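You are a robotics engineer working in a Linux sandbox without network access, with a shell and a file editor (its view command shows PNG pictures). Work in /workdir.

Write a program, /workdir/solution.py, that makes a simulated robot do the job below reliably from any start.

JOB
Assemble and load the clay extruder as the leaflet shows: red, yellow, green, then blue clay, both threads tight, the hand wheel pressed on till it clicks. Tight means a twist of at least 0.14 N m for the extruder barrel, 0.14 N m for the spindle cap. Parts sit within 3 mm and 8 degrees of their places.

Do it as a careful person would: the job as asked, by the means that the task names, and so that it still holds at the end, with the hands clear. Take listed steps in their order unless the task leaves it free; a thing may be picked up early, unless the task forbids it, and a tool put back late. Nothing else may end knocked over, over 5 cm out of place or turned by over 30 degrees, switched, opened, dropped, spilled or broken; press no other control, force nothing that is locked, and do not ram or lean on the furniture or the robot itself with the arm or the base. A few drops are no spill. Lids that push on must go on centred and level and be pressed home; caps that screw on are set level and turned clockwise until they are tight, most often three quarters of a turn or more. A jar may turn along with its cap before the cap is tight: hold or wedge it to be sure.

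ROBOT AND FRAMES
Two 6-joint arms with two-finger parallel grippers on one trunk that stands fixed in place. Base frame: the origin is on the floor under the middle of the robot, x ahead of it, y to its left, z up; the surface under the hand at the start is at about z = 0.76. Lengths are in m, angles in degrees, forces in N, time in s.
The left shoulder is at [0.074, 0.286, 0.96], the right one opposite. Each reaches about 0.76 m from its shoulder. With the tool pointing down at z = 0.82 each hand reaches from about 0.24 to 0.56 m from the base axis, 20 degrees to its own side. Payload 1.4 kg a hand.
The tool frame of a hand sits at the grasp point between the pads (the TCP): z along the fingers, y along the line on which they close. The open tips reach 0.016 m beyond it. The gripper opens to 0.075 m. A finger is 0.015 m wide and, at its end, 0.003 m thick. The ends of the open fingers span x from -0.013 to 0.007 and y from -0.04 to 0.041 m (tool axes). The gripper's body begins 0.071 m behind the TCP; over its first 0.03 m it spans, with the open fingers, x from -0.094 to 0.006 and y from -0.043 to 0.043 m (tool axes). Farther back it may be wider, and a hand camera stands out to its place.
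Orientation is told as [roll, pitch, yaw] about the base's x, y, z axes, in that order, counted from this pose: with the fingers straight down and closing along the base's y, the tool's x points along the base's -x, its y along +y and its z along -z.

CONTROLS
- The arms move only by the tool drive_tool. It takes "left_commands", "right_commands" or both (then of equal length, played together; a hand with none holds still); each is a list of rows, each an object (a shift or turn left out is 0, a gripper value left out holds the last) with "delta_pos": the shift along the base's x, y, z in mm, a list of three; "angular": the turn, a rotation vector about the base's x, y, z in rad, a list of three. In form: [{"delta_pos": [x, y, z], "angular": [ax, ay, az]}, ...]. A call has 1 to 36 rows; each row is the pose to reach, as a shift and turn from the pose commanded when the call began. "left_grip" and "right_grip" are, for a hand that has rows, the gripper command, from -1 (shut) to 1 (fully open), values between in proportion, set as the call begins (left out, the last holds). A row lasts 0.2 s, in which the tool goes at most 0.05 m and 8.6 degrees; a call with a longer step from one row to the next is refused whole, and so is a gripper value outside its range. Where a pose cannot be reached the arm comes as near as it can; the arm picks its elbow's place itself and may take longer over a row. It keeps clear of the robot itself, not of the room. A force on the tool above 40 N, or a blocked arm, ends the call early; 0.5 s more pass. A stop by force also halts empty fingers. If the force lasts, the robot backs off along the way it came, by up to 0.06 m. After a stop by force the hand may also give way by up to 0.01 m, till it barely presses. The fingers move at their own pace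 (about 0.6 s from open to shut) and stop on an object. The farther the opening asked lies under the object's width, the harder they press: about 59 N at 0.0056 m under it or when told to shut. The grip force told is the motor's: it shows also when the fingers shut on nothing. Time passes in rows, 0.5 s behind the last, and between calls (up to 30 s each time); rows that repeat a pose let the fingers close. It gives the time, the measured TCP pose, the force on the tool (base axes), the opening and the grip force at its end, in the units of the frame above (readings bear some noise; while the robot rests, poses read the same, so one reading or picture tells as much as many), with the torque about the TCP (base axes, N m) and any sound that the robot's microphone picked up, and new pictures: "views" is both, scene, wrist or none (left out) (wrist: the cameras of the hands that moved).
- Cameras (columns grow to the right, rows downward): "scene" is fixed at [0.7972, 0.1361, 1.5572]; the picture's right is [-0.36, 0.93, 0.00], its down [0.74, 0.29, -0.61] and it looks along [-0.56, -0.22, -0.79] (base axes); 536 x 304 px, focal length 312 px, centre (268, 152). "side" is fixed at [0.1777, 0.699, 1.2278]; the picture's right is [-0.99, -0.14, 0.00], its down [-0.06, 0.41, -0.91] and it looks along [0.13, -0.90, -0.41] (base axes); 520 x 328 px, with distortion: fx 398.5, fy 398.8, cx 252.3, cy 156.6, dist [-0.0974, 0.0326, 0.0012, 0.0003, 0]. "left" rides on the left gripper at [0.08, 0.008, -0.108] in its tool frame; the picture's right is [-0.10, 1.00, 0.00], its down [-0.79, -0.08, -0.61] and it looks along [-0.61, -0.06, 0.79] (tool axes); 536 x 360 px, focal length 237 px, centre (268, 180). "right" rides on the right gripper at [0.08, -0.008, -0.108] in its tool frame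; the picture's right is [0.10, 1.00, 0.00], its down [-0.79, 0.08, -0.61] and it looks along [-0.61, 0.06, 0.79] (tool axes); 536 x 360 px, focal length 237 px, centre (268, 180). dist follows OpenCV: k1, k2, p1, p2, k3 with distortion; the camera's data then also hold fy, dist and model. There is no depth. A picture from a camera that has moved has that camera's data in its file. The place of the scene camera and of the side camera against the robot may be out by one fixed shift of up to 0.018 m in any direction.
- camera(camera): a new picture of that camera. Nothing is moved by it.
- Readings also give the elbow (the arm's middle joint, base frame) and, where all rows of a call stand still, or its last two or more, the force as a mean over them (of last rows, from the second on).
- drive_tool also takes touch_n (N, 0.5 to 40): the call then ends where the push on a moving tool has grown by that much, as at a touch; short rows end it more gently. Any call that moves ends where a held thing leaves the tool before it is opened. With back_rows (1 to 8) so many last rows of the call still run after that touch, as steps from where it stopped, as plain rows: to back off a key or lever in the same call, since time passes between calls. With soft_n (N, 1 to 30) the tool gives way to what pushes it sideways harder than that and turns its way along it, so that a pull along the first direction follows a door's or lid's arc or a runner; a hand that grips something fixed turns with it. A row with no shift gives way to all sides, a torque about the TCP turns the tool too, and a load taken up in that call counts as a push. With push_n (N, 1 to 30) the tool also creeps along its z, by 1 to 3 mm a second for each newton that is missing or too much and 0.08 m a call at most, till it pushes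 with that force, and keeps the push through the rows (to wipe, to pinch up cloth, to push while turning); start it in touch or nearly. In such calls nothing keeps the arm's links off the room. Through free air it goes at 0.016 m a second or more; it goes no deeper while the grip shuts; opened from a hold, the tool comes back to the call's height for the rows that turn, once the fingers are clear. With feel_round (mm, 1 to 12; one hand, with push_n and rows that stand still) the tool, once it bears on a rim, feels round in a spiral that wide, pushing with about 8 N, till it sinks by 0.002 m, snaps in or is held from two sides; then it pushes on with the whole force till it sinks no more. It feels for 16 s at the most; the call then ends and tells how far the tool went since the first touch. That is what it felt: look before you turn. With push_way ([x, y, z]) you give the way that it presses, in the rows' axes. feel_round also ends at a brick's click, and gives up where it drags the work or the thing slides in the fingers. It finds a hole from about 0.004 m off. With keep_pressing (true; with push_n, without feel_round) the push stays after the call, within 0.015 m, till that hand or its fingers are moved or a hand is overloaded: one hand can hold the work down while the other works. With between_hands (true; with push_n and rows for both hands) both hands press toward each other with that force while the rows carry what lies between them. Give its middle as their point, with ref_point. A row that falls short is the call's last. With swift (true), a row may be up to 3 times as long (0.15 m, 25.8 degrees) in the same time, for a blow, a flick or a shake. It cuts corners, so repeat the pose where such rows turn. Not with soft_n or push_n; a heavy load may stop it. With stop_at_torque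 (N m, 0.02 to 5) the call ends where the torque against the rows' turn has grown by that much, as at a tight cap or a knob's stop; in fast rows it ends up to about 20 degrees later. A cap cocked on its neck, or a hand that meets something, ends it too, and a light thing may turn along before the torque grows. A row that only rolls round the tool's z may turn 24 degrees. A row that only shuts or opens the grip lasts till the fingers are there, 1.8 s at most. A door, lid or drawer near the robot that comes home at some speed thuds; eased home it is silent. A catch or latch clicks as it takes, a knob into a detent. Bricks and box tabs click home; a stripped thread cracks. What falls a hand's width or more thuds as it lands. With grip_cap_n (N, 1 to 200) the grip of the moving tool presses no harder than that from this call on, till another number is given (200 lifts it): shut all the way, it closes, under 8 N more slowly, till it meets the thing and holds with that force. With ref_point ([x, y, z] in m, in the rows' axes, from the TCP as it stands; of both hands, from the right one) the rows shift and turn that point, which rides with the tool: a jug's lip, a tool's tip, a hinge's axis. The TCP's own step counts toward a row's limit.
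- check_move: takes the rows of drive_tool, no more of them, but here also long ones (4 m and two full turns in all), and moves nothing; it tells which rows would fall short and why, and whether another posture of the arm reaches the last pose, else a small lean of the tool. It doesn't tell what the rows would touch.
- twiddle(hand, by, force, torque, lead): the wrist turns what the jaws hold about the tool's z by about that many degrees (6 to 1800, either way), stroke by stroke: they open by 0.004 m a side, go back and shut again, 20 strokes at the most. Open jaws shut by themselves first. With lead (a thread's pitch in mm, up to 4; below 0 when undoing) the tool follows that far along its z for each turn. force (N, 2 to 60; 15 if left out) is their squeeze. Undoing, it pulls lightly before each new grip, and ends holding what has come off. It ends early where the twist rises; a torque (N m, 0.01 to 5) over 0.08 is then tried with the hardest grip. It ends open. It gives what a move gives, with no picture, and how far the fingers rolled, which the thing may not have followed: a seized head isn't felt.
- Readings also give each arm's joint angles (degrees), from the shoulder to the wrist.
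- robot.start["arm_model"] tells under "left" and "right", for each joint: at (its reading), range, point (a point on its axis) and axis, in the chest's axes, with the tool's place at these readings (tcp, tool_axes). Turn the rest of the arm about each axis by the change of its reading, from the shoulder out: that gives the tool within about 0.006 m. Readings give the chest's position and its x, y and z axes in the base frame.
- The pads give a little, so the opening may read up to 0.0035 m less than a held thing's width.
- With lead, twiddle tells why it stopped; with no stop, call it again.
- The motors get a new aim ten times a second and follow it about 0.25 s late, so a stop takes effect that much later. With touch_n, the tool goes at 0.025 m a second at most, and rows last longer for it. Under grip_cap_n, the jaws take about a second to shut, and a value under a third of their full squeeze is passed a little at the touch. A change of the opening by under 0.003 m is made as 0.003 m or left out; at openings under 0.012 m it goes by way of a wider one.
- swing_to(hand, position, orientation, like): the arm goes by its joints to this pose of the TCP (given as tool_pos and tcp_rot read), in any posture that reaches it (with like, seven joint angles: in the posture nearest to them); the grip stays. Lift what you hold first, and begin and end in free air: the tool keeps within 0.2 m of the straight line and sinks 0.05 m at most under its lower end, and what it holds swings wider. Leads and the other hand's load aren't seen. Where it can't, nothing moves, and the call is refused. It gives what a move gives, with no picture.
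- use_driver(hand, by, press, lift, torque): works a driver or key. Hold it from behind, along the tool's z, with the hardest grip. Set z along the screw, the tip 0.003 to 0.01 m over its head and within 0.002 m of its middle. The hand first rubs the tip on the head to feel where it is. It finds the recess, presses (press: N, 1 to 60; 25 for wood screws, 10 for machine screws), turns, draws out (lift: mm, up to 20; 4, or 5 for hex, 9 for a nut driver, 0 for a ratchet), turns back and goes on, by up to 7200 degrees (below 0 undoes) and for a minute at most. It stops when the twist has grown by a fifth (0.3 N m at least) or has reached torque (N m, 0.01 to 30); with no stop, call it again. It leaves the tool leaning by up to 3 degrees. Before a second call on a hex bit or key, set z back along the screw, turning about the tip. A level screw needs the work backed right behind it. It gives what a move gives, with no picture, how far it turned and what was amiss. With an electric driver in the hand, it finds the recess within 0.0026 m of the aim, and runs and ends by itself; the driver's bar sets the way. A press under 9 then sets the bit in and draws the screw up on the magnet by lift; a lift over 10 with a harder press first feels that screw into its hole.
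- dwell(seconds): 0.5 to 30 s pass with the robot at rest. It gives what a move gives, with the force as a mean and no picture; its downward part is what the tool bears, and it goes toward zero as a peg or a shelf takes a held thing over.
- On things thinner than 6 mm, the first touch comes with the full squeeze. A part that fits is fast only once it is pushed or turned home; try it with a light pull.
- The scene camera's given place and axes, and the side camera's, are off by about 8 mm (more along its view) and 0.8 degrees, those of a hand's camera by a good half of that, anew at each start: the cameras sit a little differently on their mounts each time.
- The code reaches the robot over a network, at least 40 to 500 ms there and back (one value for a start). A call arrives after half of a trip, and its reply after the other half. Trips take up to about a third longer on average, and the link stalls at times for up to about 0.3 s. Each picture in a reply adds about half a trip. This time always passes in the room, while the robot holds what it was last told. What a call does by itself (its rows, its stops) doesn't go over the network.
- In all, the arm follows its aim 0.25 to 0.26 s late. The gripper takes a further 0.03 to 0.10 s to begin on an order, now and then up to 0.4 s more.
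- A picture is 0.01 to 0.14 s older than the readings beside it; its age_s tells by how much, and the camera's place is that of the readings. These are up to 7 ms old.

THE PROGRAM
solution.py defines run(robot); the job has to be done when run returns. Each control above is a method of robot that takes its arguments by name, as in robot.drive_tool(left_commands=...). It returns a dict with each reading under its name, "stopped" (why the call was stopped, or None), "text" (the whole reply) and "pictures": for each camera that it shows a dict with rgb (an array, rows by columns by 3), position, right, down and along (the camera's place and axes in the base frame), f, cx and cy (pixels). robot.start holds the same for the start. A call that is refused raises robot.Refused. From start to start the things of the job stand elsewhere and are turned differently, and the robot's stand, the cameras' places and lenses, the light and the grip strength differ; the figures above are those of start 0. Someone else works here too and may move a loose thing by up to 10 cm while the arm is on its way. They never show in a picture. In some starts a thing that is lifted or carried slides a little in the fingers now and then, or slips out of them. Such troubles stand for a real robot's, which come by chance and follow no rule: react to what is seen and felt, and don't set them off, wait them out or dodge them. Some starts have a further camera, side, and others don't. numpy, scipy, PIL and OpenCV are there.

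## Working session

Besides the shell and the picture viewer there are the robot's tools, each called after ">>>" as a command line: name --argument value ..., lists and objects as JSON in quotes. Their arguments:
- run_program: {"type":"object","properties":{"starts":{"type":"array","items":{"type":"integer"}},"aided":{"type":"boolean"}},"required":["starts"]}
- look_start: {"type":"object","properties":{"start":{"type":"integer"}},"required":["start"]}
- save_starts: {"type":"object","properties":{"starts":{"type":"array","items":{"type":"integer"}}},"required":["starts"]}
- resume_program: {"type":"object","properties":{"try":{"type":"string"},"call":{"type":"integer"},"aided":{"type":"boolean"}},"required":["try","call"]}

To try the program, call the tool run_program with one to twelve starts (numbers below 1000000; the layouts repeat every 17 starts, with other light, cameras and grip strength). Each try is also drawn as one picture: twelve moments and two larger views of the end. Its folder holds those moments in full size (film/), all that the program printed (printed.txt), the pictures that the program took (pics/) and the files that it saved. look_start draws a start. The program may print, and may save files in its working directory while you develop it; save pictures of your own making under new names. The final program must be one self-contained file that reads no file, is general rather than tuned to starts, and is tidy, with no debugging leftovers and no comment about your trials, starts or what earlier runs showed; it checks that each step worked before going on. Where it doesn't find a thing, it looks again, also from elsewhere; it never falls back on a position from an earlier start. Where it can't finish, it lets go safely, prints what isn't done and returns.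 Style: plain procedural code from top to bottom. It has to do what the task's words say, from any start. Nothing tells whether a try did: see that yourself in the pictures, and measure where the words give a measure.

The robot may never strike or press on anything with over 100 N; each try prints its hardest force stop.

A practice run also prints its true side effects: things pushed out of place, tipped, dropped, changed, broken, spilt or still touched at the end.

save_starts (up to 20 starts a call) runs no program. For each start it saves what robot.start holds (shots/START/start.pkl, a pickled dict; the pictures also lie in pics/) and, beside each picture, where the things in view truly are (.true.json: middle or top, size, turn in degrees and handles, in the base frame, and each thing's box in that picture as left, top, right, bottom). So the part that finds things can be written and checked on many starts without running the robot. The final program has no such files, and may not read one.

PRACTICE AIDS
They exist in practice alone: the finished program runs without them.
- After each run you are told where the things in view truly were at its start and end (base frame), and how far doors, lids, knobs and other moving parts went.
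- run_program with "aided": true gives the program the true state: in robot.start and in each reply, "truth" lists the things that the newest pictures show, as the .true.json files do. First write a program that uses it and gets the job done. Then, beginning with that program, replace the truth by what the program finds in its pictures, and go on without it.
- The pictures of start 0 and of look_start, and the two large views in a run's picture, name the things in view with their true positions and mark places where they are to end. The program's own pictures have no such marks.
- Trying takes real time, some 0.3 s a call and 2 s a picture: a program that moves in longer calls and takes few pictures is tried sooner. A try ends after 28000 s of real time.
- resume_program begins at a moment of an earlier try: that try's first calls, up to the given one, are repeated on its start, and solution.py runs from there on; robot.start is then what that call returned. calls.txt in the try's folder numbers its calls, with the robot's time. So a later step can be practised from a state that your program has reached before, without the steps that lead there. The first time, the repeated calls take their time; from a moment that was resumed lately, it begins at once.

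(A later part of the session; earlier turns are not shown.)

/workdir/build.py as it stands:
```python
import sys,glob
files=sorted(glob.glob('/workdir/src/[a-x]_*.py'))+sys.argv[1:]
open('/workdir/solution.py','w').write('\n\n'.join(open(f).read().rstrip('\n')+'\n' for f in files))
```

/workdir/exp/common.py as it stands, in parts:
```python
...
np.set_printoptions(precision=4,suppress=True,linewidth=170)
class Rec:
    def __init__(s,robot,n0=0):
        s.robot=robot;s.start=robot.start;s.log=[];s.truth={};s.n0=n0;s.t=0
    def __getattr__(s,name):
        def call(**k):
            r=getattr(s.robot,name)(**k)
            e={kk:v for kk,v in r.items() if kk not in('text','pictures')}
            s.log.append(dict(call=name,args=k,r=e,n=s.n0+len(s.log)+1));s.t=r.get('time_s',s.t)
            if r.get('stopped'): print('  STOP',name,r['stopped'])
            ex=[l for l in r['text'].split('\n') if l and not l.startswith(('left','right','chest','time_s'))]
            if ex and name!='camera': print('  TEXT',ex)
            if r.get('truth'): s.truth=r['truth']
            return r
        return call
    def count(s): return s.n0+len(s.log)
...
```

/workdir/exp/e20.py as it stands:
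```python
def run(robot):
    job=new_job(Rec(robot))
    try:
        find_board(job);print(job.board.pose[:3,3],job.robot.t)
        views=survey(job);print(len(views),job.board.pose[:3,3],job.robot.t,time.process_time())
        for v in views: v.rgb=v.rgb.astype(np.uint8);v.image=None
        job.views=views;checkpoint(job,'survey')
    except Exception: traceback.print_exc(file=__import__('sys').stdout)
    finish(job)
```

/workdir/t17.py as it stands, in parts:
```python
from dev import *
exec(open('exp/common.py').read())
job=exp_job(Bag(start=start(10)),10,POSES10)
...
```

>>> run_program --starts '[0,1,2,3,5,6,7,8,9,10,11,12]' --aided false

```text
start 0: the program ran to its end; ended at 41 s after 24 calls; force stops 0; side effects: none; picture: runs/031_start0/film.png
truly, at the start (base frame, m): brass die middle [0.212, 0.064, 0.769], turned 131.0 degrees; clay pellet middle [0.286, -0.225, 0.778], turned -68.0 degrees; clay pellet middle [0.278, -0.109, 0.778], turned 66.0 degrees; clay pellet middle [0.316, -0.078, 0.778], turned -89.0 degrees; clay pellet middle [0.209, -0.254, 0.771], turned -98.0 degrees; piston middle [0.252, 0.008, 0.776], turned -12.0 degrees; extruder barrel middle [0.394, 0.224, 0.788], turned -78.0 degrees; spindle cap middle [0.42, -0.379, 0.774], turned 170.0 degrees; hand wheel middle [0.466, -0.332, 0.782], turned -34.0 degrees; extruder board middle [0.37, -0.04, 0.764], turned -90.0 degrees; extruder stand middle [0.42, -0.04, 0.799], turned -90.0 degrees; extruder leaflet middle [0.671, -0.004, 0.893], turned -90.0 degrees
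truly, at the end (base frame, m): brass die middle [0.212, 0.064, 0.769], turned 131.0 degrees; clay pellet middle [0.286, -0.225, 0.778], turned -68.0 degrees; clay pellet middle [0.278, -0.109, 0.778], turned 66.0 degrees; clay pellet middle [0.316, -0.078, 0.778], turned -89.0 degrees; clay pellet middle [0.209, -0.254, 0.771], turned -98.0 degrees; piston middle [0.252, 0.008, 0.776], turned -12.0 degrees; extruder barrel middle [0.394, 0.224, 0.788], turned -78.0 degrees; spindle cap middle [0.42, -0.379, 0.774], turned 170.0 degrees; hand wheel middle [0.466, -0.332, 0.782], turned -34.0 degrees; extruder board middle [0.37, -0.04, 0.764], turned -90.0 degrees; extruder stand middle [0.42, -0.04, 0.799], turned -90.0 degrees
board left [ 0.43 -0.01  0.77] [0.91 0.93]
[ 0.3674 -0.039   0.769 ] 2.6
  look 5 left {'mat': 0.91, 'stand': 0.93} [-0.1  2.1  0.8 -0.2 -0.1 -1.2] [] 0.1s
  look 7 left {'mat': 0.97, 'stand': 0.94} [-1.4  0.4 -2.1  0.6  0.1 -0.1] [] 0.1s
  look 9 left {'mat': 0.86, 'stand': 0.88} [-1.1 -0.4  0.8 -0.   0.   0.1] [] 0.1s
  look 11 left {'mat': 0.85, 'stand': 0.93} [-0.7  0.4  0.3 -0.1  0.   0. ] [] 0.1s
  look 13 left {'mat': 0.74, 'stand': 0.85} [-0.2  0.   0.2  0.1  0.1 -0. ] [] 0.1s
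  look 16 right {'mat': 0.95, 'stand': 0.92} [ 3.6  8.1 -4.6 -0.1 -2.6 -4.1] [] 0.9s
  look 18 right {'mat': 0.89, 'stand': 0.85} [-0.4  3.8 -0.5  0.   0.1 -0.5] [] 0.1s
  look 20 right {'mat': 0.92, 'stand': 0.83} [-0.5  2.1 -0.6  0.1  0.2  0.1] [] 0.1s
  look 22 right {'mat': 0.9, 'stand': 0.92} [-1.7 -0.2 -0.7 -0.   0.1 -0.2] [] 0.1s
  look 24 right {'mat': 0.6, 'stand': 0.79} [-1.1 -0.5 -4.9 -0.9  0.2 -0.1] [] 1.0s
10 [ 0.3726 -0.0337  0.769 ] 40.5 6.994462712
== checkpoint 24 survey t=40

start 1: the program ran to its end; ended at 43 s after 24 calls; force stops 0; side effects: none; picture: runs/031_start1/film.png
truly, at the start (base frame, m): brass die middle [0.561, 0.208, 0.774], turned -126.0 degrees; clay pellet middle [0.41, -0.323, 0.778], turned -35.0 degrees; clay pellet middle [0.346, 0.0, 0.778], turned 57.0 degrees; clay pellet middle [0.49, -0.236, 0.778], turned 160.0 degrees; clay pellet middle [0.537, 0.104, 0.778], turned -150.0 degrees; piston middle [0.539, 0.056, 0.776], turned 66.0 degrees; extruder barrel middle [0.316, 0.121, 0.783], turned 153.0 degrees; spindle cap middle [0.351, -0.054, 0.783], turned 116.0 degrees; hand wheel middle [0.334, -0.244, 0.782], turned -124.0 degrees; extruder board middle [0.47, -0.04, 0.764], turned -90.0 degrees; extruder stand middle [0.52, -0.04, 0.799], turned -90.0 degrees
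truly, at the end (base frame, m): brass die middle [0.561, 0.208, 0.774], turned -126.0 degrees; clay pellet middle [0.41, -0.323, 0.778], turned -35.0 degrees; clay pellet middle [0.346, 0.0, 0.778], turned 57.0 degrees; clay pellet middle [0.49, -0.236, 0.778], turned 160.0 degrees; clay pellet middle [0.537, 0.104, 0.778], turned -150.0 degrees; piston middle [0.539, 0.056, 0.776], turned 66.0 degrees; extruder barrel middle [0.316, 0.121, 0.783], turned 153.0 degrees; spindle cap middle [0.351, -0.054, 0.783], turned 116.0 degrees; hand wheel middle [0.334, -0.244, 0.782], turned -124.0 degrees; extruder board middle [0.47, -0.04, 0.764], turned -90.0 degrees; extruder stand middle [0.52, -0.04, 0.799], turned -90.0 degrees
board left [ 0.47 -0.06  0.77] [0.92 0.78]
[ 0.476  -0.0388  0.769 ] 2.7
  look 5 left {'mat': 0.95, 'stand': 0.9} [ 0.  -0.1  0.5 -0.3 -0.3  0. ] [] 0.1s
  look 7 left {'mat': 0.95, 'stand': 0.89} [ 0.2  0.   0.1 -0.1  0.   0. ] [] 0.1s
  look 9 left {'mat': 0.94, 'stand': 0.91} [-0.9  0.1 -1.1  0.2  0.2 -0.2] [] 0.1s
  look 11 left {'mat': 0.96, 'stand': 0.9} [ 0.2  0.9  0.5 -0.  -0.   0.2] [] 0.1s
  look 13 left {'mat': 0.91, 'stand': 0.95} [-0.4 -1.  -0.2  0.1  0.1 -0.1] [] 0.1s
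  look 16 right {'mat': 0.94, 'stand': 0.84} [ 1.8 -2.4  4.8  1.4  4.3 -3. ] [] 0.1s
  look 18 right {'mat': 0.95, 'stand': 0.92} [-2.4  1.9 -0.7  0.4  0.1  0.1] [] 0.1s
  look 20 right {'mat': 0.89, 'stand': 0.85} [-0.1 -3.6 -5.3 -1.   0.3  0.4] [] 0.1s
  look 22 right {'mat': 0.88, 'stand': 0.89} [ 1.5 -0.7  0.1 -0.2  0.1 -0.2] [] 0.1s
  look 24 right {'mat': 0.96, 'stand': 0.95} [-0.1  0.  -0.  -0.  -0.   0.1] [] 0.1s
10 [ 0.4634 -0.0439  0.769 ] 42.8 5.25159097
== checkpoint 24 survey t=43

start 2: the program ran to its end; ended at 47 s after 24 calls; force stops 0; side effects: none; picture: runs/031_start2/film.png
truly, at the start (base frame, m): brass die middle [0.527, -0.209, 0.774], turned 60.0 degrees; clay pellet middle [0.409, -0.097, 0.778], turned 170.0 degrees; clay pellet middle [0.342, 0.038, 0.778], turned -41.0 degrees; clay pellet middle [0.43, -0.06, 0.778], turned 75.0 degrees; clay pellet middle [0.402, -0.011, 0.778], turned 63.0 degrees; piston middle [0.449, -0.132, 0.776], turned -14.0 degrees; extruder barrel middle [0.389, 0.214, 0.788], turned 161.0 degrees; spindle cap middle [0.455, 0.075, 0.783], turned 100.0 degrees; hand wheel middle [0.525, -0.289, 0.782], turned 45.0 degrees; extruder board middle [0.47, -0.04, 0.764], turned -90.0 degrees; extruder stand middle [0.52, -0.04, 0.799], turned -90.0 degrees
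truly, at the end (base frame, m): brass die middle [0.527, -0.209, 0.774], turned 60.0 degrees; clay pellet middle [0.409, -0.097, 0.778], turned 170.0 degrees; clay pellet middle [0.342, 0.038, 0.778], turned -41.0 degrees; clay pellet middle [0.43, -0.06, 0.778], turned 75.0 degrees; clay pellet middle [0.402, -0.011, 0.778], turned 63.0 degrees; piston middle [0.449, -0.132, 0.776], turned -14.0 degrees; extruder barrel middle [0.389, 0.214, 0.788], turned 161.0 degrees; spindle cap middle [0.455, 0.075, 0.783], turned 100.0 degrees; hand wheel middle [0.525, -0.289, 0.782], turned 45.0 degrees; extruder board middle [0.47, -0.04, 0.764], turned -90.0 degrees; extruder stand middle [0.52, -0.04, 0.799], turned -90.0 degrees; extruder leaflet middle [0.75, -0.079, 0.893], turned -85.0 degrees
board left [ 0.54 -0.09  0.77] [0.89 0.93]
[ 0.4627 -0.0404  0.769 ] 3.4
  look 5 left {'mat': 0.96, 'stand': 0.92} [-0.9  1.5  1.4 -0.3 -0.2 -1. ] [] 0.1s
  look 7 left {'mat': 0.87, 'stand': 0.88} [-3.3  0.7 -1.6  0.6  0.1 -0.1] [] 0.1s
  look 9 left {'mat': 0.96, 'stand': 0.94} [-0.  -0.  -0.5 -0.   0.   0.2] [] 0.1s
  look 11 left {'mat': 0.9, 'stand': 0.83} [-0.7 -1.1  0.3 -0.1  0.   0. ] [] 0.1s
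  look 13 left {'mat': 0.96, 'stand': 0.86} [-0.3 -0.2 -0.2  0.3 -0.  -0.2] [] 0.1s
  look 16 right {'mat': 0.95, 'stand': 0.89} [-2.3 -0.7 -3.2 -0.3 -2.3  2.3] [] 0.1s
  look 18 right {'mat': 0.94, 'stand': 0.8} [ 0.2 -0.1  0.2 -0.  -0.2  0. ] [] 0.1s
  look 20 right {'mat': 0.93, 'stand': 0.81} [-0.7  1.1 -0.3  0.   0.1  0.2] [] 0.1s
  look 22 right {'mat': 0.93, 'stand': 0.76} [ 0.4 -0.1 -0.4  0.3 -0.3  0.1] [] 0.1s
  look 24 right {'mat': 0.93, 'stand': 0.9} [ 0.5  1.  -1.   0.   0.   0.2] [] 0.1s
10 [ 0.4694 -0.0369  0.769 ] 46.8 4.97776363
== checkpoint 24 survey t=47

start 3: the program ran to its end; ended at 38 s after 24 calls; force stops 0; side effects: none; picture: runs/031_start3/film.png
truly, at the start (base frame, m): brass die middle [0.489, 0.265, 0.77], turned 169.0 degrees; clay pellet middle [0.469, -0.354, 0.769], turned 68.0 degrees; clay pellet middle [0.37, -0.284, 0.778], turned -171.0 degrees; clay pellet middle [0.548, -0.149, 0.778], turned -137.0 degrees; clay pellet middle [0.54, -0.236, 0.778], turned 28.0 degrees; piston middle [0.383, 0.042, 0.776], turned 131.0 degrees; extruder barrel middle [0.443, 0.17, 0.788], turned -135.0 degrees; spindle cap middle [0.552, -0.31, 0.783], turned -149.0 degrees; hand wheel middle [0.411, -0.055, 0.782], turned -91.0 degrees; extruder board middle [0.47, -0.04, 0.764], turned -90.0 degrees; extruder stand middle [0.52, -0.04, 0.799], turned -90.0 degrees
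truly, at the end (base frame, m): brass die middle [0.489, 0.265, 0.77], turned 169.0 degrees; clay pellet middle [0.469, -0.354, 0.769], turned 68.0 degrees; clay pellet middle [0.37, -0.284, 0.778], turned -171.0 degrees; clay pellet middle [0.548, -0.149, 0.778], turned -137.0 degrees; clay pellet middle [0.54, -0.236, 0.778], turned 28.0 degrees; piston middle [0.383, 0.042, 0.776], turned 131.0 degrees; extruder barrel middle [0.443, 0.17, 0.788], turned -135.0 degrees; spindle cap middle [0.552, -0.31, 0.783], turned -149.0 degrees; hand wheel middle [0.411, -0.055, 0.782], turned -91.0 degrees; extruder stand middle [0.52, -0.04, 0.799], turned -90.0 degrees; extruder board middle [0.47, -0.04, 0.764], turned -90.0 degrees; extruder leaflet middle [0.754, -0.057, 0.893], turned -88.0 degrees
board left [ 0.52 -0.07  0.77] [0.92 0.9 ]
[ 0.4632 -0.0426  0.769 ] 3.0
  look 5 left {'mat': 0.95, 'stand': 0.82} [-0.2 -0.6  0.2  0.1  0.   0.2] [] 0.1s
  look 7 left {'mat': 0.94, 'stand': 0.93} [-1.   0.8 -0.  -0.4 -0.3 -0.5] [] 0.1s
  look 9 left {'mat': 0.89, 'stand': 0.93} [ 0.9  0.  -0.4 -0.1 -0.1 -0. ] [] 0.1s
  look 11 left {'mat': 0.95, 'stand': 0.84} [ 0.2  1.9 -0.9  0.5  0.2 -0.5] [] 0.1s
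  look 13 left {'mat': 0.95, 'stand': 0.92} [-0.3  1.1 -0.6  0.3  0.1  0.2] [] 0.1s
  look 16 right {'mat': 0.96, 'stand': 0.94} [-2.8  1.8  2.7  0.7  1.7 -2.6] [] 0.1s
  look 18 right {'mat': 0.96, 'stand': 0.93} [ 1.   0.3  0.6 -0.  -0.1 -0. ] [] 0.1s
  look 20 right {'mat': 0.97, 'stand': 0.89} [-1.5  0.6 -0.1  0.1  0.2  0. ] [] 0.1s
  look 22 right {'mat': 0.96, 'stand': 0.87} [-0.7 -0.2 -0.1  0.   0.1 -0.1] [] 0.1s
  look 24 right {'mat': 0.89, 'stand': 0.83} [-2.2  2.  -1.  -0.1  0.5  0.3] [] 0.1s
10 [ 0.4637 -0.0385  0.769 ] 38.2 4.997335571
== checkpoint 24 survey t=38

start 5: the program ran to its end; ended at 44 s after 24 calls; force stops 0; side effects: none; picture: runs/031_start5/film.png
truly, at the start (base frame, m): brass die middle [0.205, 0.122, 0.765], turned 2.0 degrees; clay pellet middle [0.299, -0.172, 0.778], turned -32.0 degrees; clay pellet middle [0.237, -0.108, 0.778], turned -19.0 degrees; clay pellet middle [0.377, 0.118, 0.778], turned -18.0 degrees; clay pellet middle [0.246, 0.088, 0.778], turned 82.0 degrees; piston middle [0.231, 0.21, 0.776], turned 71.0 degrees; extruder barrel middle [0.391, 0.209, 0.788], turned -81.0 degrees; spindle cap middle [0.447, -0.233, 0.783], turned 42.0 degrees; hand wheel middle [0.327, 0.036, 0.782], turned -155.0 degrees; extruder board middle [0.37, 0.01, 0.764], turned -90.0 degrees; extruder stand middle [0.42, 0.01, 0.799], turned -90.0 degrees; extruder leaflet middle [0.642, -0.006, 0.893], turned -89.0 degrees
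truly, at the end (base frame, m): brass die middle [0.205, 0.122, 0.765], turned 2.0 degrees; clay pellet middle [0.299, -0.172, 0.778], turned -32.0 degrees; clay pellet middle [0.237, -0.108, 0.778], turned -19.0 degrees; clay pellet middle [0.377, 0.118, 0.778], turned -18.0 degrees; clay pellet middle [0.246, 0.088, 0.778], turned 82.0 degrees; piston middle [0.231, 0.21, 0.776], turned 71.0 degrees; extruder barrel middle [0.391, 0.209, 0.788], turned -81.0 degrees; spindle cap middle [0.447, -0.233, 0.783], turned 42.0 degrees; hand wheel middle [0.327, 0.036, 0.782], turned -155.0 degrees; extruder stand middle [0.42, 0.01, 0.799], turned -90.0 degrees; extruder board middle [0.37, 0.01, 0.764], turned -90.0 degrees; extruder leaflet middle [0.642, -0.006, 0.893], turned -89.0 degrees; burnt clay offcut middle [0.71, -0.29, 0.766], turned -90.0 degrees; burnt clay offcut middle [0.69, -0.326, 0.764], turned -38.0 degrees; burnt clay offcut middle [0.71, -0.36, 0.766], turned 10.0 degrees
board left [0.4  0.04 0.77] [0.91 0.77]
[0.3653 0.0152 0.769 ] 5.0
  look 5 left {'mat': 0.94, 'stand': 0.93} [-1.6  0.5 -2.8 -0.6 -0.8 -0.3] [] 0.1s
  look 7 left {'mat': 0.65, 'stand': 0.84} [-0.7  0.8 -5.2  1.4 -0.6 -0.1] [] 0.9s
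  look 9 left {'mat': 0.9, 'stand': 0.91} [1.4 0.3 0.5 0.1 0.2 0.1] [] 0.1s
  look 11 left {'mat': 0.84, 'stand': 0.94} [ 0.8 -0.2  1.1  0.1 -0.  -0.1] [] 0.1s
  look 13 left {'mat': 0.97, 'stand': 0.9} [-0.1  0.2  0.  -0.1 -0.1  0. ] [] 0.1s
  look 16 right {'mat': 0.96, 'stand': 0.84} [ 2.1 -0.2 -9.8 -1.  -7.5  0.4] [] 0.9s
  look 18 right {'mat': 0.93, 'stand': 0.82} [ 0.6  4.7 -2.9 -0.   0.2  0.1] [] 0.1s
  look 20 right {'mat': 0.94, 'stand': 0.76} [-0.6  0.4 -0.9 -0.1 -0.1  0.1] [] 0.1s
  look 22 right {'mat': 0.93, 'stand': 0.8} [-1.   1.8 -1.3 -0.   0.3  0. ] [] 0.1s
  look 24 right {'mat': 0.95, 'stand': 0.8} [-0.7  1.  -2.5 -0.  -0.  -0.1] [] 0.1s
10 [0.3784 0.0213 0.769 ] 43.5 6.695834608
== checkpoint 24 survey t=44

start 6: the program ran to its end; ended at 44 s after 24 calls; force stops 0; side effects: none; picture: runs/031_start6/film.png
truly, at the start (base frame, m): brass die middle [0.388, 0.283, 0.774], turned 81.0 degrees; clay pellet middle [0.553, -0.087, 0.778], turned 17.0 degrees; clay pellet middle [0.574, -0.227, 0.778], turned 1.0 degrees; clay pellet middle [0.359, -0.107, 0.772], turned 39.0 degrees; clay pellet middle [0.41, 0.203, 0.778], turned 5.0 degrees; piston middle [0.53, 0.19, 0.776], turned 18.0 degrees; extruder barrel middle [0.449, -0.024, 0.788], turned -27.0 degrees; spindle cap middle [0.418, -0.176, 0.783], turned 56.0 degrees; hand wheel middle [0.51, -0.176, 0.782], turned 82.0 degrees; extruder board middle [0.52, 0.06, 0.764], turned -90.0 degrees; extruder stand middle [0.57, 0.06, 0.799], turned -90.0 degrees
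truly, at the end (base frame, m): brass die middle [0.388, 0.283, 0.774], turned 81.0 degrees; clay pellet middle [0.553, -0.087, 0.778], turned 17.0 degrees; clay pellet middle [0.574, -0.227, 0.778], turned 1.0 degrees; clay pellet middle [0.359, -0.107, 0.772], turned 39.0 degrees; clay pellet middle [0.41, 0.203, 0.778], turned 5.0 degrees; piston middle [0.53, 0.19, 0.776], turned 18.0 degrees; extruder barrel middle [0.449, -0.024, 0.788], turned -27.0 degrees; spindle cap middle [0.418, -0.176, 0.783], turned 56.0 degrees; hand wheel middle [0.51, -0.176, 0.782], turned 82.0 degrees; burnt clay offcut middle [0.84, -0.276, 0.764], turned -38.0 degrees; burnt clay offcut middle [0.86, -0.24, 0.766], turned -90.0 degrees; burnt clay offcut middle [0.86, -0.31, 0.766], turned 10.0 degrees; extruder stand middle [0.57, 0.06, 0.799], turned -90.0 degrees; extruder board middle [0.52, 0.06, 0.764], turned -90.0 degrees
board left [ 0.39 -0.22  0.77] [0.08 0.43]
board left [0.54 0.06 0.77] [0.85 0.92]
[0.527  0.0541 0.769 ] 2.9
  look 5 left {'mat': 0.93, 'stand': 0.88} [ -1.  -15.3   1.3   0.2  -0.1   3.2] [] 0.8s
  look 7 left {'mat': 0.83, 'stand': 0.89} [-1.4 -1.   0.2  0.1  0.1  0. ] [] 0.1s
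  look 9 left {'mat': 0.89, 'stand': 0.89} [ 0.5  0.1  0.7 -0.1  0.   0.1] [] 0.1s
  look 11 left {'mat': 0.89, 'stand': 0.87} [-1.1  0.6 -1.3 -0.6  0.4  0.5] [] 0.1s
  look 13 left {'mat': 0.84, 'stand': 0.88} [-1.1  0.1 -0.1 -0.1  0.2  0.1] [] 0.1s
  look 16 right {'mat': 0.96, 'stand': 0.4} [-0.7 -2.3  0.9  0.1 -0.   0.1] [] 0.8s
  look 18 right {'mat': 0.95, 'stand': 0.9} [ 0.2  0.2 -1.   0.4 -0.2  0.1] [] 0.1s
  look 20 right {'mat': 0.97, 'stand': 0.95} [-2.7  1.9 -2.7 -0.6 -0.   0.2] [] 0.1s
  look 22 right {'mat': 0.94, 'stand': 0.88} [ 0.4 -0.9 -0.4  0.  -0.1 -0.2] [] 0.1s
  look 24 right {'mat': 0.96, 'stand': 0.86} [-0.5  0.5 -0.4  0.1  0.  -0. ] [] 0.1s
10 [0.5184 0.0598 0.769 ] 43.9 7.247587028
== checkpoint 24 survey t=44

start 7: the program ran to its end; ended at 46 s after 24 calls; force stops 0; side effects: none; picture: runs/031_start7/film.png
truly, at the start (base frame, m): brass die middle [0.294, -0.157, 0.774], turned 89.0 degrees; clay pellet middle [0.507, -0.261, 0.778], turned -163.0 degrees; clay pellet middle [0.231, 0.074, 0.778], turned -131.0 degrees; clay pellet middle [0.407, -0.246, 0.778], turned -162.0 degrees; clay pellet middle [0.239, -0.112, 0.778], turned -56.0 degrees; piston middle [0.388, 0.321, 0.77], turned 77.0 degrees; extruder barrel middle [0.343, 0.181, 0.788], turned 64.0 degrees; spindle cap middle [0.315, 0.028, 0.783], turned -158.0 degrees; hand wheel middle [0.262, -0.056, 0.782], turned 65.0 degrees; extruder stand middle [0.42, 0.01, 0.799], turned -90.0 degrees; extruder board middle [0.37, 0.01, 0.764], turned -90.0 degrees; extruder leaflet middle [0.655, 0.063, 0.893], turned -92.0 degrees
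truly, at the end (base frame, m): brass die middle [0.294, -0.157, 0.774], turned 89.0 degrees; clay pellet middle [0.507, -0.261, 0.778], turned -163.0 degrees; clay pellet middle [0.231, 0.074, 0.778], turned -131.0 degrees; clay pellet middle [0.407, -0.246, 0.778], turned -162.0 degrees; clay pellet middle [0.239, -0.112, 0.778], turned -56.0 degrees; piston middle [0.388, 0.321, 0.77], turned 77.0 degrees; extruder barrel middle [0.343, 0.181, 0.788], turned 64.0 degrees; spindle cap middle [0.315, 0.028, 0.783], turned -158.0 degrees; hand wheel middle [0.262, -0.056, 0.782], turned 65.0 degrees; extruder board middle [0.37, 0.01, 0.764], turned -90.0 degrees; extruder stand middle [0.42, 0.01, 0.799], turned -90.0 degrees
board left [0.41 0.04 0.77] [0.93 0.88]
[0.3662 0.0103 0.769 ] 2.7
  look 5 left {'mat': 0.95, 'stand': 0.93} [-2.2  4.8 -0.7 -0.3 -0.3 -1.5] [] 0.1s
  look 7 left {'mat': 0.94, 'stand': 0.95} [-0.5 -0.  -0.3  0.   0.1 -0. ] [] 0.1s
  look 9 left {'mat': 0.97, 'stand': 0.87} [-0.4  0.4 -0.7  0.3 -0.  -0.1] [] 0.1s
  look 11 left {'mat': 0.92, 'stand': 0.83} [-0.6 -0.7  0.4 -0.  -0.2 -0.2] [] 0.1s
  look 13 left {'mat': 0.95, 'stand': 0.83} [-0.9 -0.9 -0.4  0.1 -0.1 -0.1] [] 0.1s
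  look 16 right {'mat': 0.94, 'stand': 0.74} [-2.3 -4.1 -0.6 -1.3  1.1  1.3] [] 0.1s
  look 18 right {'mat': 0.95, 'stand': 0.94} [-1.6 -1.9  2.4  0.7 -0.2  0.4] [] 0.1s
  look 20 right {'mat': 0.95, 'stand': 0.88} [-0.6  0.  -0.5  0.  -0.   0.1] [] 0.1s
  look 22 right {'mat': 0.94, 'stand': 0.91} [-1.2 -0.1 -0.9 -0.3  0.2  0.2] [] 0.1s
  look 24 right {'mat': 0.95, 'stand': 0.95} [ 1.2  0.8 -0.7  0.2 -0.4  0.2] [] 0.1s
10 [0.363  0.0118 0.769 ] 45.2 5.361194603
== checkpoint 24 survey t=45

start 8: the program ran to its end; ended at 56 s after 24 calls; force stops 0; side effects: none; picture: runs/031_start8/film.png
truly, at the start (base frame, m): brass die middle [0.258, -0.123, 0.774], turned 2.0 degrees; clay pellet middle [0.323, 0.099, 0.778], turned 69.0 degrees; clay pellet middle [0.255, 0.191, 0.778], turned 79.0 degrees; clay pellet middle [0.444, -0.114, 0.778], turned 31.0 degrees; clay pellet middle [0.419, 0.101, 0.778], turned 7.0 degrees; piston middle [0.207, 0.173, 0.767], turned -97.0 degrees; extruder barrel middle [0.475, 0.256, 0.788], turned 93.0 degrees; spindle cap middle [0.506, -0.341, 0.774], turned -122.0 degrees; hand wheel middle [0.311, -0.309, 0.777], turned 178.0 degrees; extruder board middle [0.37, 0.01, 0.764], turned -90.0 degrees; extruder stand middle [0.42, 0.01, 0.799], turned -90.0 degrees; extruder leaflet middle [0.667, -0.01, 0.893], turned -88.0 degrees
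truly, at the end (base frame, m): brass die middle [0.258, -0.123, 0.774], turned 2.0 degrees; clay pellet middle [0.323, 0.099, 0.778], turned 69.0 degrees; clay pellet middle [0.255, 0.191, 0.778], turned 79.0 degrees; clay pellet middle [0.444, -0.114, 0.778], turned 31.0 degrees; clay pellet middle [0.419, 0.101, 0.778], turned 7.0 degrees; piston middle [0.207, 0.173, 0.767], turned -97.0 degrees; extruder barrel middle [0.475, 0.256, 0.788], turned 93.0 degrees; spindle cap middle [0.506, -0.341, 0.774], turned -122.0 degrees; hand wheel middle [0.311, -0.309, 0.777], turned 178.0 degrees; extruder board middle [0.37, 0.01, 0.764], turned -90.0 degrees; extruder stand middle [0.42, 0.01, 0.799], turned -90.0 degrees
board left [0.41 0.03 0.77] [0.96 0.85]
[0.3613 0.0092 0.769 ] 5.4
  look 5 left {'mat': 0.96, 'stand': 0.83} [-5.4 -1.2 -1.7  0.5 -0.2  0.9] [] 0.1s
  look 7 left {'mat': 0.9, 'stand': 0.89} [-0.1 -0.4  1.7 -0.4  0.3 -0.1] [] 0.1s
  look 9 left {'mat': 0.96, 'stand': 0.88} [-1.8  1.6 -0.6 -0.4 -0.1 -0.2] [] 0.1s
  look 11 left {'mat': 0.97, 'stand': 0.94} [-1.2  0.6  0.5  0.4  0.3 -0.1] [] 0.1s
  look 13 left {'mat': 0.94, 'stand': 0.9} [ 0.6 -0.   0.2 -0.1 -0.   0.2] [] 0.1s
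  look 16 right {'mat': 0.92, 'stand': 0.94} [-6.7 -4.6 -1.1 -1.5 -0.4  3.2] [] 0.8s
  look 18 right {'mat': 0.95, 'stand': 0.95} [ 1.9 -0.1 -1.7  0.  -0.4  0.4] [] 0.1s
  look 20 right {'mat': 0.9, 'stand': 0.92} [-2.1 -0.3  0.3  0.2  0.   0. ] [] 0.1s
  look 22 right {'mat': 0.91, 'stand': 0.86} [ 1.4 -0.7 -2.1 -0.1  0.1  0.1] [] 0.1s
  look 24 right {'mat': 0.92, 'stand': 0.87} [-0.4  0.1 -1.2 -0.6 -0.   0.3] [] 0.1s
10 [0.3646 0.009  0.769 ] 55.1 5.870042772
== checkpoint 24 survey t=55

start 9: the program ran to its end; ended at 54 s after 24 calls; force stops 0; side effects: none; picture: runs/031_start9/film.png
truly, at the start (base frame, m): brass die middle [0.258, 0.096, 0.765], turned 103.0 degrees; clay pellet middle [0.315, 0.082, 0.778], turned 132.0 degrees; clay pellet middle [0.431, -0.212, 0.778], turned 166.0 degrees; clay pellet middle [0.4, -0.167, 0.778], turned 119.0 degrees; clay pellet middle [0.429, -0.107, 0.778], turned 50.0 degrees; piston middle [0.438, 0.338, 0.776], turned -11.0 degrees; extruder barrel middle [0.305, 0.333, 0.786], turned -22.0 degrees; spindle cap middle [0.28, -0.113, 0.78], turned -160.0 degrees; hand wheel middle [0.535, -0.215, 0.782], turned 142.0 degrees; extruder board middle [0.42, 0.06, 0.764], turned -90.0 degrees; extruder stand middle [0.47, 0.06, 0.799], turned -90.0 degrees; extruder leaflet middle [0.697, 0.004, 0.893], turned -94.0 degrees
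truly, at the end (base frame, m): brass die middle [0.258, 0.096, 0.765], turned 103.0 degrees; clay pellet middle [0.315, 0.082, 0.778], turned 132.0 degrees; clay pellet middle [0.431, -0.212, 0.778], turned 166.0 degrees; clay pellet middle [0.4, -0.167, 0.778], turned 119.0 degrees; clay pellet middle [0.429, -0.107, 0.778], turned 50.0 degrees; piston middle [0.438, 0.338, 0.776], turned -11.0 degrees; extruder barrel middle [0.305, 0.333, 0.786], turned -22.0 degrees; spindle cap middle [0.28, -0.113, 0.78], turned -160.0 degrees; hand wheel middle [0.535, -0.215, 0.782], turned 142.0 degrees; extruder board middle [0.42, 0.06, 0.764], turned -90.0 degrees; extruder stand middle [0.47, 0.06, 0.799], turned -90.0 degrees
board left [ 0.5  -0.    0.77] [0.82 0.86]
[0.405  0.0581 0.769 ] 5.5
  look 5 left {'mat': 0.93, 'stand': 0.95} [-3.3 -1.9 -2.2  0.3  0.2  0.4] [] 0.1s
  look 7 left {'mat': 0.91, 'stand': 0.92} [-1.7  0.5  2.1 -0.2 -0.2 -0.6] [] 0.1s
  look 9 left {'mat': 0.88, 'stand': 0.94} [-0.3 -1.  -0.5 -0.1  0.1  0.2] [] 0.1s
  look 11 left {'mat': 0.91, 'stand': 0.91} [-1.2  0.1 -0.4 -0.1  0.3  0.2] [] 0.1s
  look 13 left {'mat': 0.89, 'stand': 0.93} [ 1.3 -0.3 -1.2  0.  -0.3 -0.1] [] 0.1s
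  look 16 right {'mat': 0.88, 'stand': 0.49} [ 6.  -5.3  9.9 -5.1 -6.3  3.9] [] 0.9s
  look 18 right {'mat': 0.91, 'stand': 0.87} [-6.6  9.3 -5.3  0.8 -0.9 -0.4] [] 0.1s
  look 20 right {'mat': 0.95, 'stand': 0.93} [ 0.5 -0.6 -1.1 -0.  -0.   0.1] [] 0.1s
  look 22 right {'mat': 0.93, 'stand': 0.87} [-0.3  0.2 -0.7  0.1  0.   0.2] [] 0.1s
  look 24 right {'mat': 0.94, 'stand': 0.92} [ 2.1  1.2  1.9  0.1  0.2 -0.2] [] 0.1s
10 [0.423 0.066 0.769] 53.3 6.133257442
== checkpoint 24 survey t=53

start 10: the program ran to its end; ended at 48 s after 24 calls; force stops 0; side effects: none; picture: runs/031_start10/film.png
truly, at the start (base frame, m): brass die middle [0.332, -0.037, 0.774], turned 174.0 degrees; clay pellet middle [0.436, -0.088, 0.778], turned 75.0 degrees; clay pellet middle [0.342, 0.085, 0.778], turned 78.0 degrees; clay pellet middle [0.303, 0.038, 0.778], turned 2.0 degrees; clay pellet middle [0.335, 0.146, 0.778], turned -7.0 degrees; piston middle [0.362, 0.293, 0.776], turned 60.0 degrees; extruder barrel middle [0.416, 0.244, 0.788], turned 92.0 degrees; spindle cap middle [0.512, -0.156, 0.783], turned 75.0 degrees; hand wheel middle [0.351, -0.278, 0.782], turned -65.0 degrees; extruder board middle [0.42, 0.01, 0.764], turned -90.0 degrees; extruder stand middle [0.47, 0.01, 0.799], turned -90.0 degrees; extruder leaflet middle [0.7, -0.003, 0.893], turned -86.0 degrees
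truly, at the end (base frame, m): brass die middle [0.332, -0.037, 0.774], turned 174.0 degrees; clay pellet middle [0.436, -0.088, 0.778], turned 75.0 degrees; clay pellet middle [0.342, 0.085, 0.778], turned 78.0 degrees; clay pellet middle [0.303, 0.038, 0.778], turned 2.0 degrees; clay pellet middle [0.335, 0.146, 0.778], turned -7.0 degrees; piston middle [0.362, 0.293, 0.776], turned 60.0 degrees; extruder barrel middle [0.416, 0.244, 0.788], turned 92.0 degrees; spindle cap middle [0.512, -0.156, 0.783], turned 75.0 degrees; hand wheel middle [0.351, -0.278, 0.782], turned -65.0 degrees; extruder board middle [0.42, 0.01, 0.764], turned -90.0 degrees; extruder stand middle [0.47, 0.01, 0.799], turned -90.0 degrees; burnt clay offcut middle [0.74, -0.326, 0.764], turned -38.0 degrees
board left [0.48 0.05 0.77] [0.94 0.94]
[0.4186 0.0087 0.769 ] 3.0
  look 5 left {'mat': 0.97, 'stand': 0.89} [ 0.2  1.6  1.1 -0.3 -0.1 -0.4] [] 0.1s
  look 7 left {'mat': 0.94, 'stand': 0.93} [ 0.2 -0.5 -0.1 -0.1 -0.4 -0. ] [] 0.1s
  look 9 left {'mat': 0.93, 'stand': 0.93} [-0.6 -0.1  0.4 -0.2 -0.1 -0.1] [] 0.1s
  look 11 left {'mat': 0.89, 'stand': 0.87} [ 0.1 -0.6 -0.8  0.2  0.1 -0.4] [] 0.1s
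  look 13 left {'mat': 0.9, 'stand': 0.95} [-1.   0.4 -0.1  0.1  0.1 -0.1] [] 0.1s
  look 16 right {'mat': 0.96, 'stand': 0.9} [ 2.4  7.4 -3.2  0.1 -4.5 -2.4] [] 0.9s
  look 18 right {'mat': 0.88, 'stand': 0.84} [ 1.1  0.4  0.7 -0.2 -0.1 -0.1] [] 0.1s
  look 20 right {'mat': 0.9, 'stand': 0.93} [-1.2 -0.8 -1.9 -0.4 -0.5 -0.3] [] 0.1s
  look 22 right {'mat': 0.82, 'stand': 0.82} [-4.6  2.2 -7.4 -0.9  0.1  0.2] [] 0.1s
  look 24 right {'mat': 0.88, 'stand': 0.84} [-0.   0.9 -0.1  0.   0.1  0.2] [] 0.1s
10 [0.4285 0.0146 0.769 ] 47.8 5.881578293
== checkpoint 24 survey t=48

start 11: the program ran to its end; ended at 50 s after 24 calls; force stops 0; side effects: none; picture: runs/031_start11/film.png
truly, at the start (base frame, m): brass die middle [0.356, -0.079, 0.774], turned 180.0 degrees; clay pellet middle [0.366, -0.182, 0.778], turned -94.0 degrees; clay pellet middle [0.249, -0.243, 0.77], turned 90.0 degrees; clay pellet middle [0.395, -0.138, 0.778], turned 39.0 degrees; clay pellet middle [0.321, 0.048, 0.778], turned -149.0 degrees; piston middle [0.261, 0.091, 0.77], turned 90.0 degrees; extruder barrel middle [0.304, 0.221, 0.787], turned 82.0 degrees; spindle cap middle [0.444, -0.327, 0.777], turned 101.0 degrees; hand wheel middle [0.517, -0.298, 0.782], turned 71.0 degrees; extruder board middle [0.42, -0.04, 0.764], turned -90.0 degrees; extruder stand middle [0.47, -0.04, 0.799], turned -90.0 degrees
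truly, at the end (base frame, m): brass die middle [0.356, -0.079, 0.774], turned 180.0 degrees; clay pellet middle [0.366, -0.182, 0.778], turned -94.0 degrees; clay pellet middle [0.249, -0.243, 0.77], turned 90.0 degrees; clay pellet middle [0.395, -0.138, 0.778], turned 39.0 degrees; clay pellet middle [0.321, 0.048, 0.778], turned -149.0 degrees; piston middle [0.261, 0.091, 0.77], turned 90.0 degrees; extruder barrel middle [0.304, 0.221, 0.787], turned 82.0 degrees; spindle cap middle [0.444, -0.327, 0.777], turned 101.0 degrees; hand wheel middle [0.517, -0.298, 0.782], turned 71.0 degrees; extruder stand middle [0.47, -0.04, 0.799], turned -90.0 degrees; extruder board middle [0.42, -0.04, 0.764], turned -90.0 degrees; extruder leaflet middle [0.708, -0.094, 0.893], turned -87.0 degrees; burnt clay offcut middle [0.74, -0.376, 0.764], turned -38.0 degrees; burnt clay offcut middle [0.76, -0.34, 0.766], turned -90.0 degrees; burnt clay offcut middle [0.76, -0.41, 0.766], turned 10.0 degrees
board left [ 0.46 -0.08  0.77] [0.87 0.85]
[ 0.4139 -0.0448  0.769 ] 3.1
  look 5 left {'mat': 0.93, 'stand': 0.87} [-0.1 -1.1  0.5 -0.  -0.1 -0.2] [] 0.1s
  look 7 left {'mat': 0.88, 'stand': 0.9} [-2.4 -0.4 -0.2 -0.2  0.1  0.1] [] 0.1s
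  look 9 left {'mat': 0.88, 'stand': 0.85} [-2.5  0.4 -0.4  0.1  0.3  0.1] [] 0.1s
  look 11 left {'mat': 0.82, 'stand': 0.79} [-1.2  0.1  0.7  0.1 -0.2  0.2] [] 0.1s
  look 13 left {'mat': 0.86, 'stand': 0.83} [ 0.4  0.5  0.2 -0.1 -0.1  0.2] [] 0.1s
  look 16 right {'mat': 0.94, 'stand': 0.73} [-3.1 -3.8 -2.8  1.9  0.9 -0.2] [] 0.1s
  look 18 right {'mat': 0.96, 'stand': 0.93} [-2.   0.9 -1.1  0.1 -0.6 -0. ] [] 0.1s
  look 20 right {'mat': 0.96, 'stand': 0.87} [ 1.4  0.1  1.8  0.1 -0.   0.2] [] 0.1s
  look 22 right {'mat': 0.91, 'stand': 0.93} [ 0.2  0.4  0.  -0.3  0.1 -0.2] [] 0.1s
  look 24 right {'mat': 0.96, 'stand': 0.89} [-0.5  0.2  0.  -0.1  0.1  0. ] [] 0.1s
10 [ 0.4148 -0.0387  0.769 ] 49.2 5.155504316
== checkpoint 24 survey t=49

start 12: the program ran to its end; ended at 42 s after 24 calls; force stops 0; side effects: none; picture: runs/031_start12/film.png
truly, at the start (base frame, m): brass die middle [0.214, -0.177, 0.77], turned 159.0 degrees; clay pellet middle [0.405, 0.098, 0.778], turned -102.0 degrees; clay pellet middle [0.251, -0.027, 0.778], turned 151.0 degrees; clay pellet middle [0.226, -0.272, 0.778], turned -136.0 degrees; clay pellet middle [0.277, -0.186, 0.778], turned 38.0 degrees; piston middle [0.395, 0.24, 0.776], turned -86.0 degrees; extruder barrel middle [0.328, 0.277, 0.782], turned 54.0 degrees; spindle cap middle [0.379, -0.335, 0.777], turned -159.0 degrees; hand wheel middle [0.401, -0.304, 0.782], turned 132.0 degrees; extruder board middle [0.37, -0.04, 0.764], turned -90.0 degrees; extruder stand middle [0.42, -0.04, 0.799], turned -90.0 degrees; extruder leaflet middle [0.658, -0.071, 0.893], turned -88.0 degrees; burnt clay offcut middle [0.69, -0.376, 0.764], turned -38.0 degrees
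truly, at the end (base frame, m): brass die middle [0.214, -0.177, 0.77], turned 159.0 degrees; clay pellet middle [0.405, 0.098, 0.778], turned -102.0 degrees; clay pellet middle [0.251, -0.027, 0.778], turned 151.0 degrees; clay pellet middle [0.226, -0.272, 0.778], turned -136.0 degrees; clay pellet middle [0.277, -0.186, 0.778], turned 38.0 degrees; piston middle [0.395, 0.24, 0.776], turned -86.0 degrees; extruder barrel middle [0.328, 0.277, 0.782], turned 54.0 degrees; spindle cap middle [0.379, -0.335, 0.777], turned -159.0 degrees; hand wheel middle [0.401, -0.304, 0.782], turned 132.0 degrees; extruder stand middle [0.42, -0.04, 0.799], turned -90.0 degrees; extruder board middle [0.37, -0.04, 0.764], turned -90.0 degrees; extruder leaflet middle [0.658, -0.071, 0.893], turned -88.0 degrees; burnt clay offcut middle [0.71, -0.34, 0.766], turned -90.0 degrees; burnt clay offcut middle [0.69, -0.376, 0.764], turned -38.0 degrees; burnt clay offcut middle [0.71, -0.41, 0.766], turned 10.0 degrees; acrylic hand roller middle [0.808, -0.28, 0.772], turned -86.0 degrees
board left [0.44 0.01 0.77] [0.87 0.86]
[ 0.3745 -0.0459  0.769 ] 3.0
  look 5 left {'mat': 0.93, 'stand': 0.87} [ 0.8  3.4  0.6 -0.6 -0.4 -1.1] [] 0.1s
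  look 7 left {'mat': 0.96, 'stand': 0.91} [ 1.9 -0.3  1.3 -0.2 -0.2 -0.2] [] 0.1s
  look 9 left {'mat': 0.9, 'stand': 0.92} [-1.6  0.  -1.2  0.4  0.1 -0.2] [] 0.1s
  look 11 left {'mat': 0.92, 'stand': 0.92} [-0.1  0.3  0.1 -0.  -0.1 -0. ] [] 0.1s
  look 13 left {'mat': 0.8, 'stand': 0.91} [-1.2 -1.6  0.1  0.4  0.2 -0.2] [] 0.1s
  look 16 right {'mat': 0.94, 'stand': 0.89} [ 2.3 -2.1 -1.9 -1.9 -1.2 -0.4] [] 0.9s
  look 18 right {'mat': 0.9, 'stand': 0.79} [-1.1 -0.2 -2.4  0.5  0.1  0.1] [] 0.1s
  look 20 right {'mat': 0.93, 'stand': 0.89} [ 1.   0.2  1.4 -0.  -0.1  0.1] [] 0.1s
  look 22 right {'mat': 0.93, 'stand': 0.95} [ 0.4 -0.  -0.1  0.  -0.3  0.2] [] 0.1s
  look 24 right {'mat': 0.89, 'stand': 0.81} [ 0.7  0.7 -1.5 -0.2 -0.2  0.1] [] 0.1s
10 [ 0.3755 -0.0459  0.769 ] 41.9 5.974720313
== checkpoint 24 survey t=42
```

```bash
cd /workdir; python - <<'E'
s=open('exp/common.py').read()
s=s.replace("class Rec:","_print=print\ndef print(*a,**k):\n    k.pop('file',None)\n    with open('debug.txt','a') as f: _print(*a,file=f,**k)\nclass Rec:",1)
s+="def oops(): print(traceback.format_exc());_print(traceback.format_exc()[-400:])\n"
open('exp/common.py','w').write(s)
s=open('exp/e20.py').read().replace("traceback.print_exc(file=__import__('sys').stdout)","oops()");open('exp/e20.py','w').write(s)
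E
python build.py exp/common.py exp/e20.py
```

```text
(no output)
```

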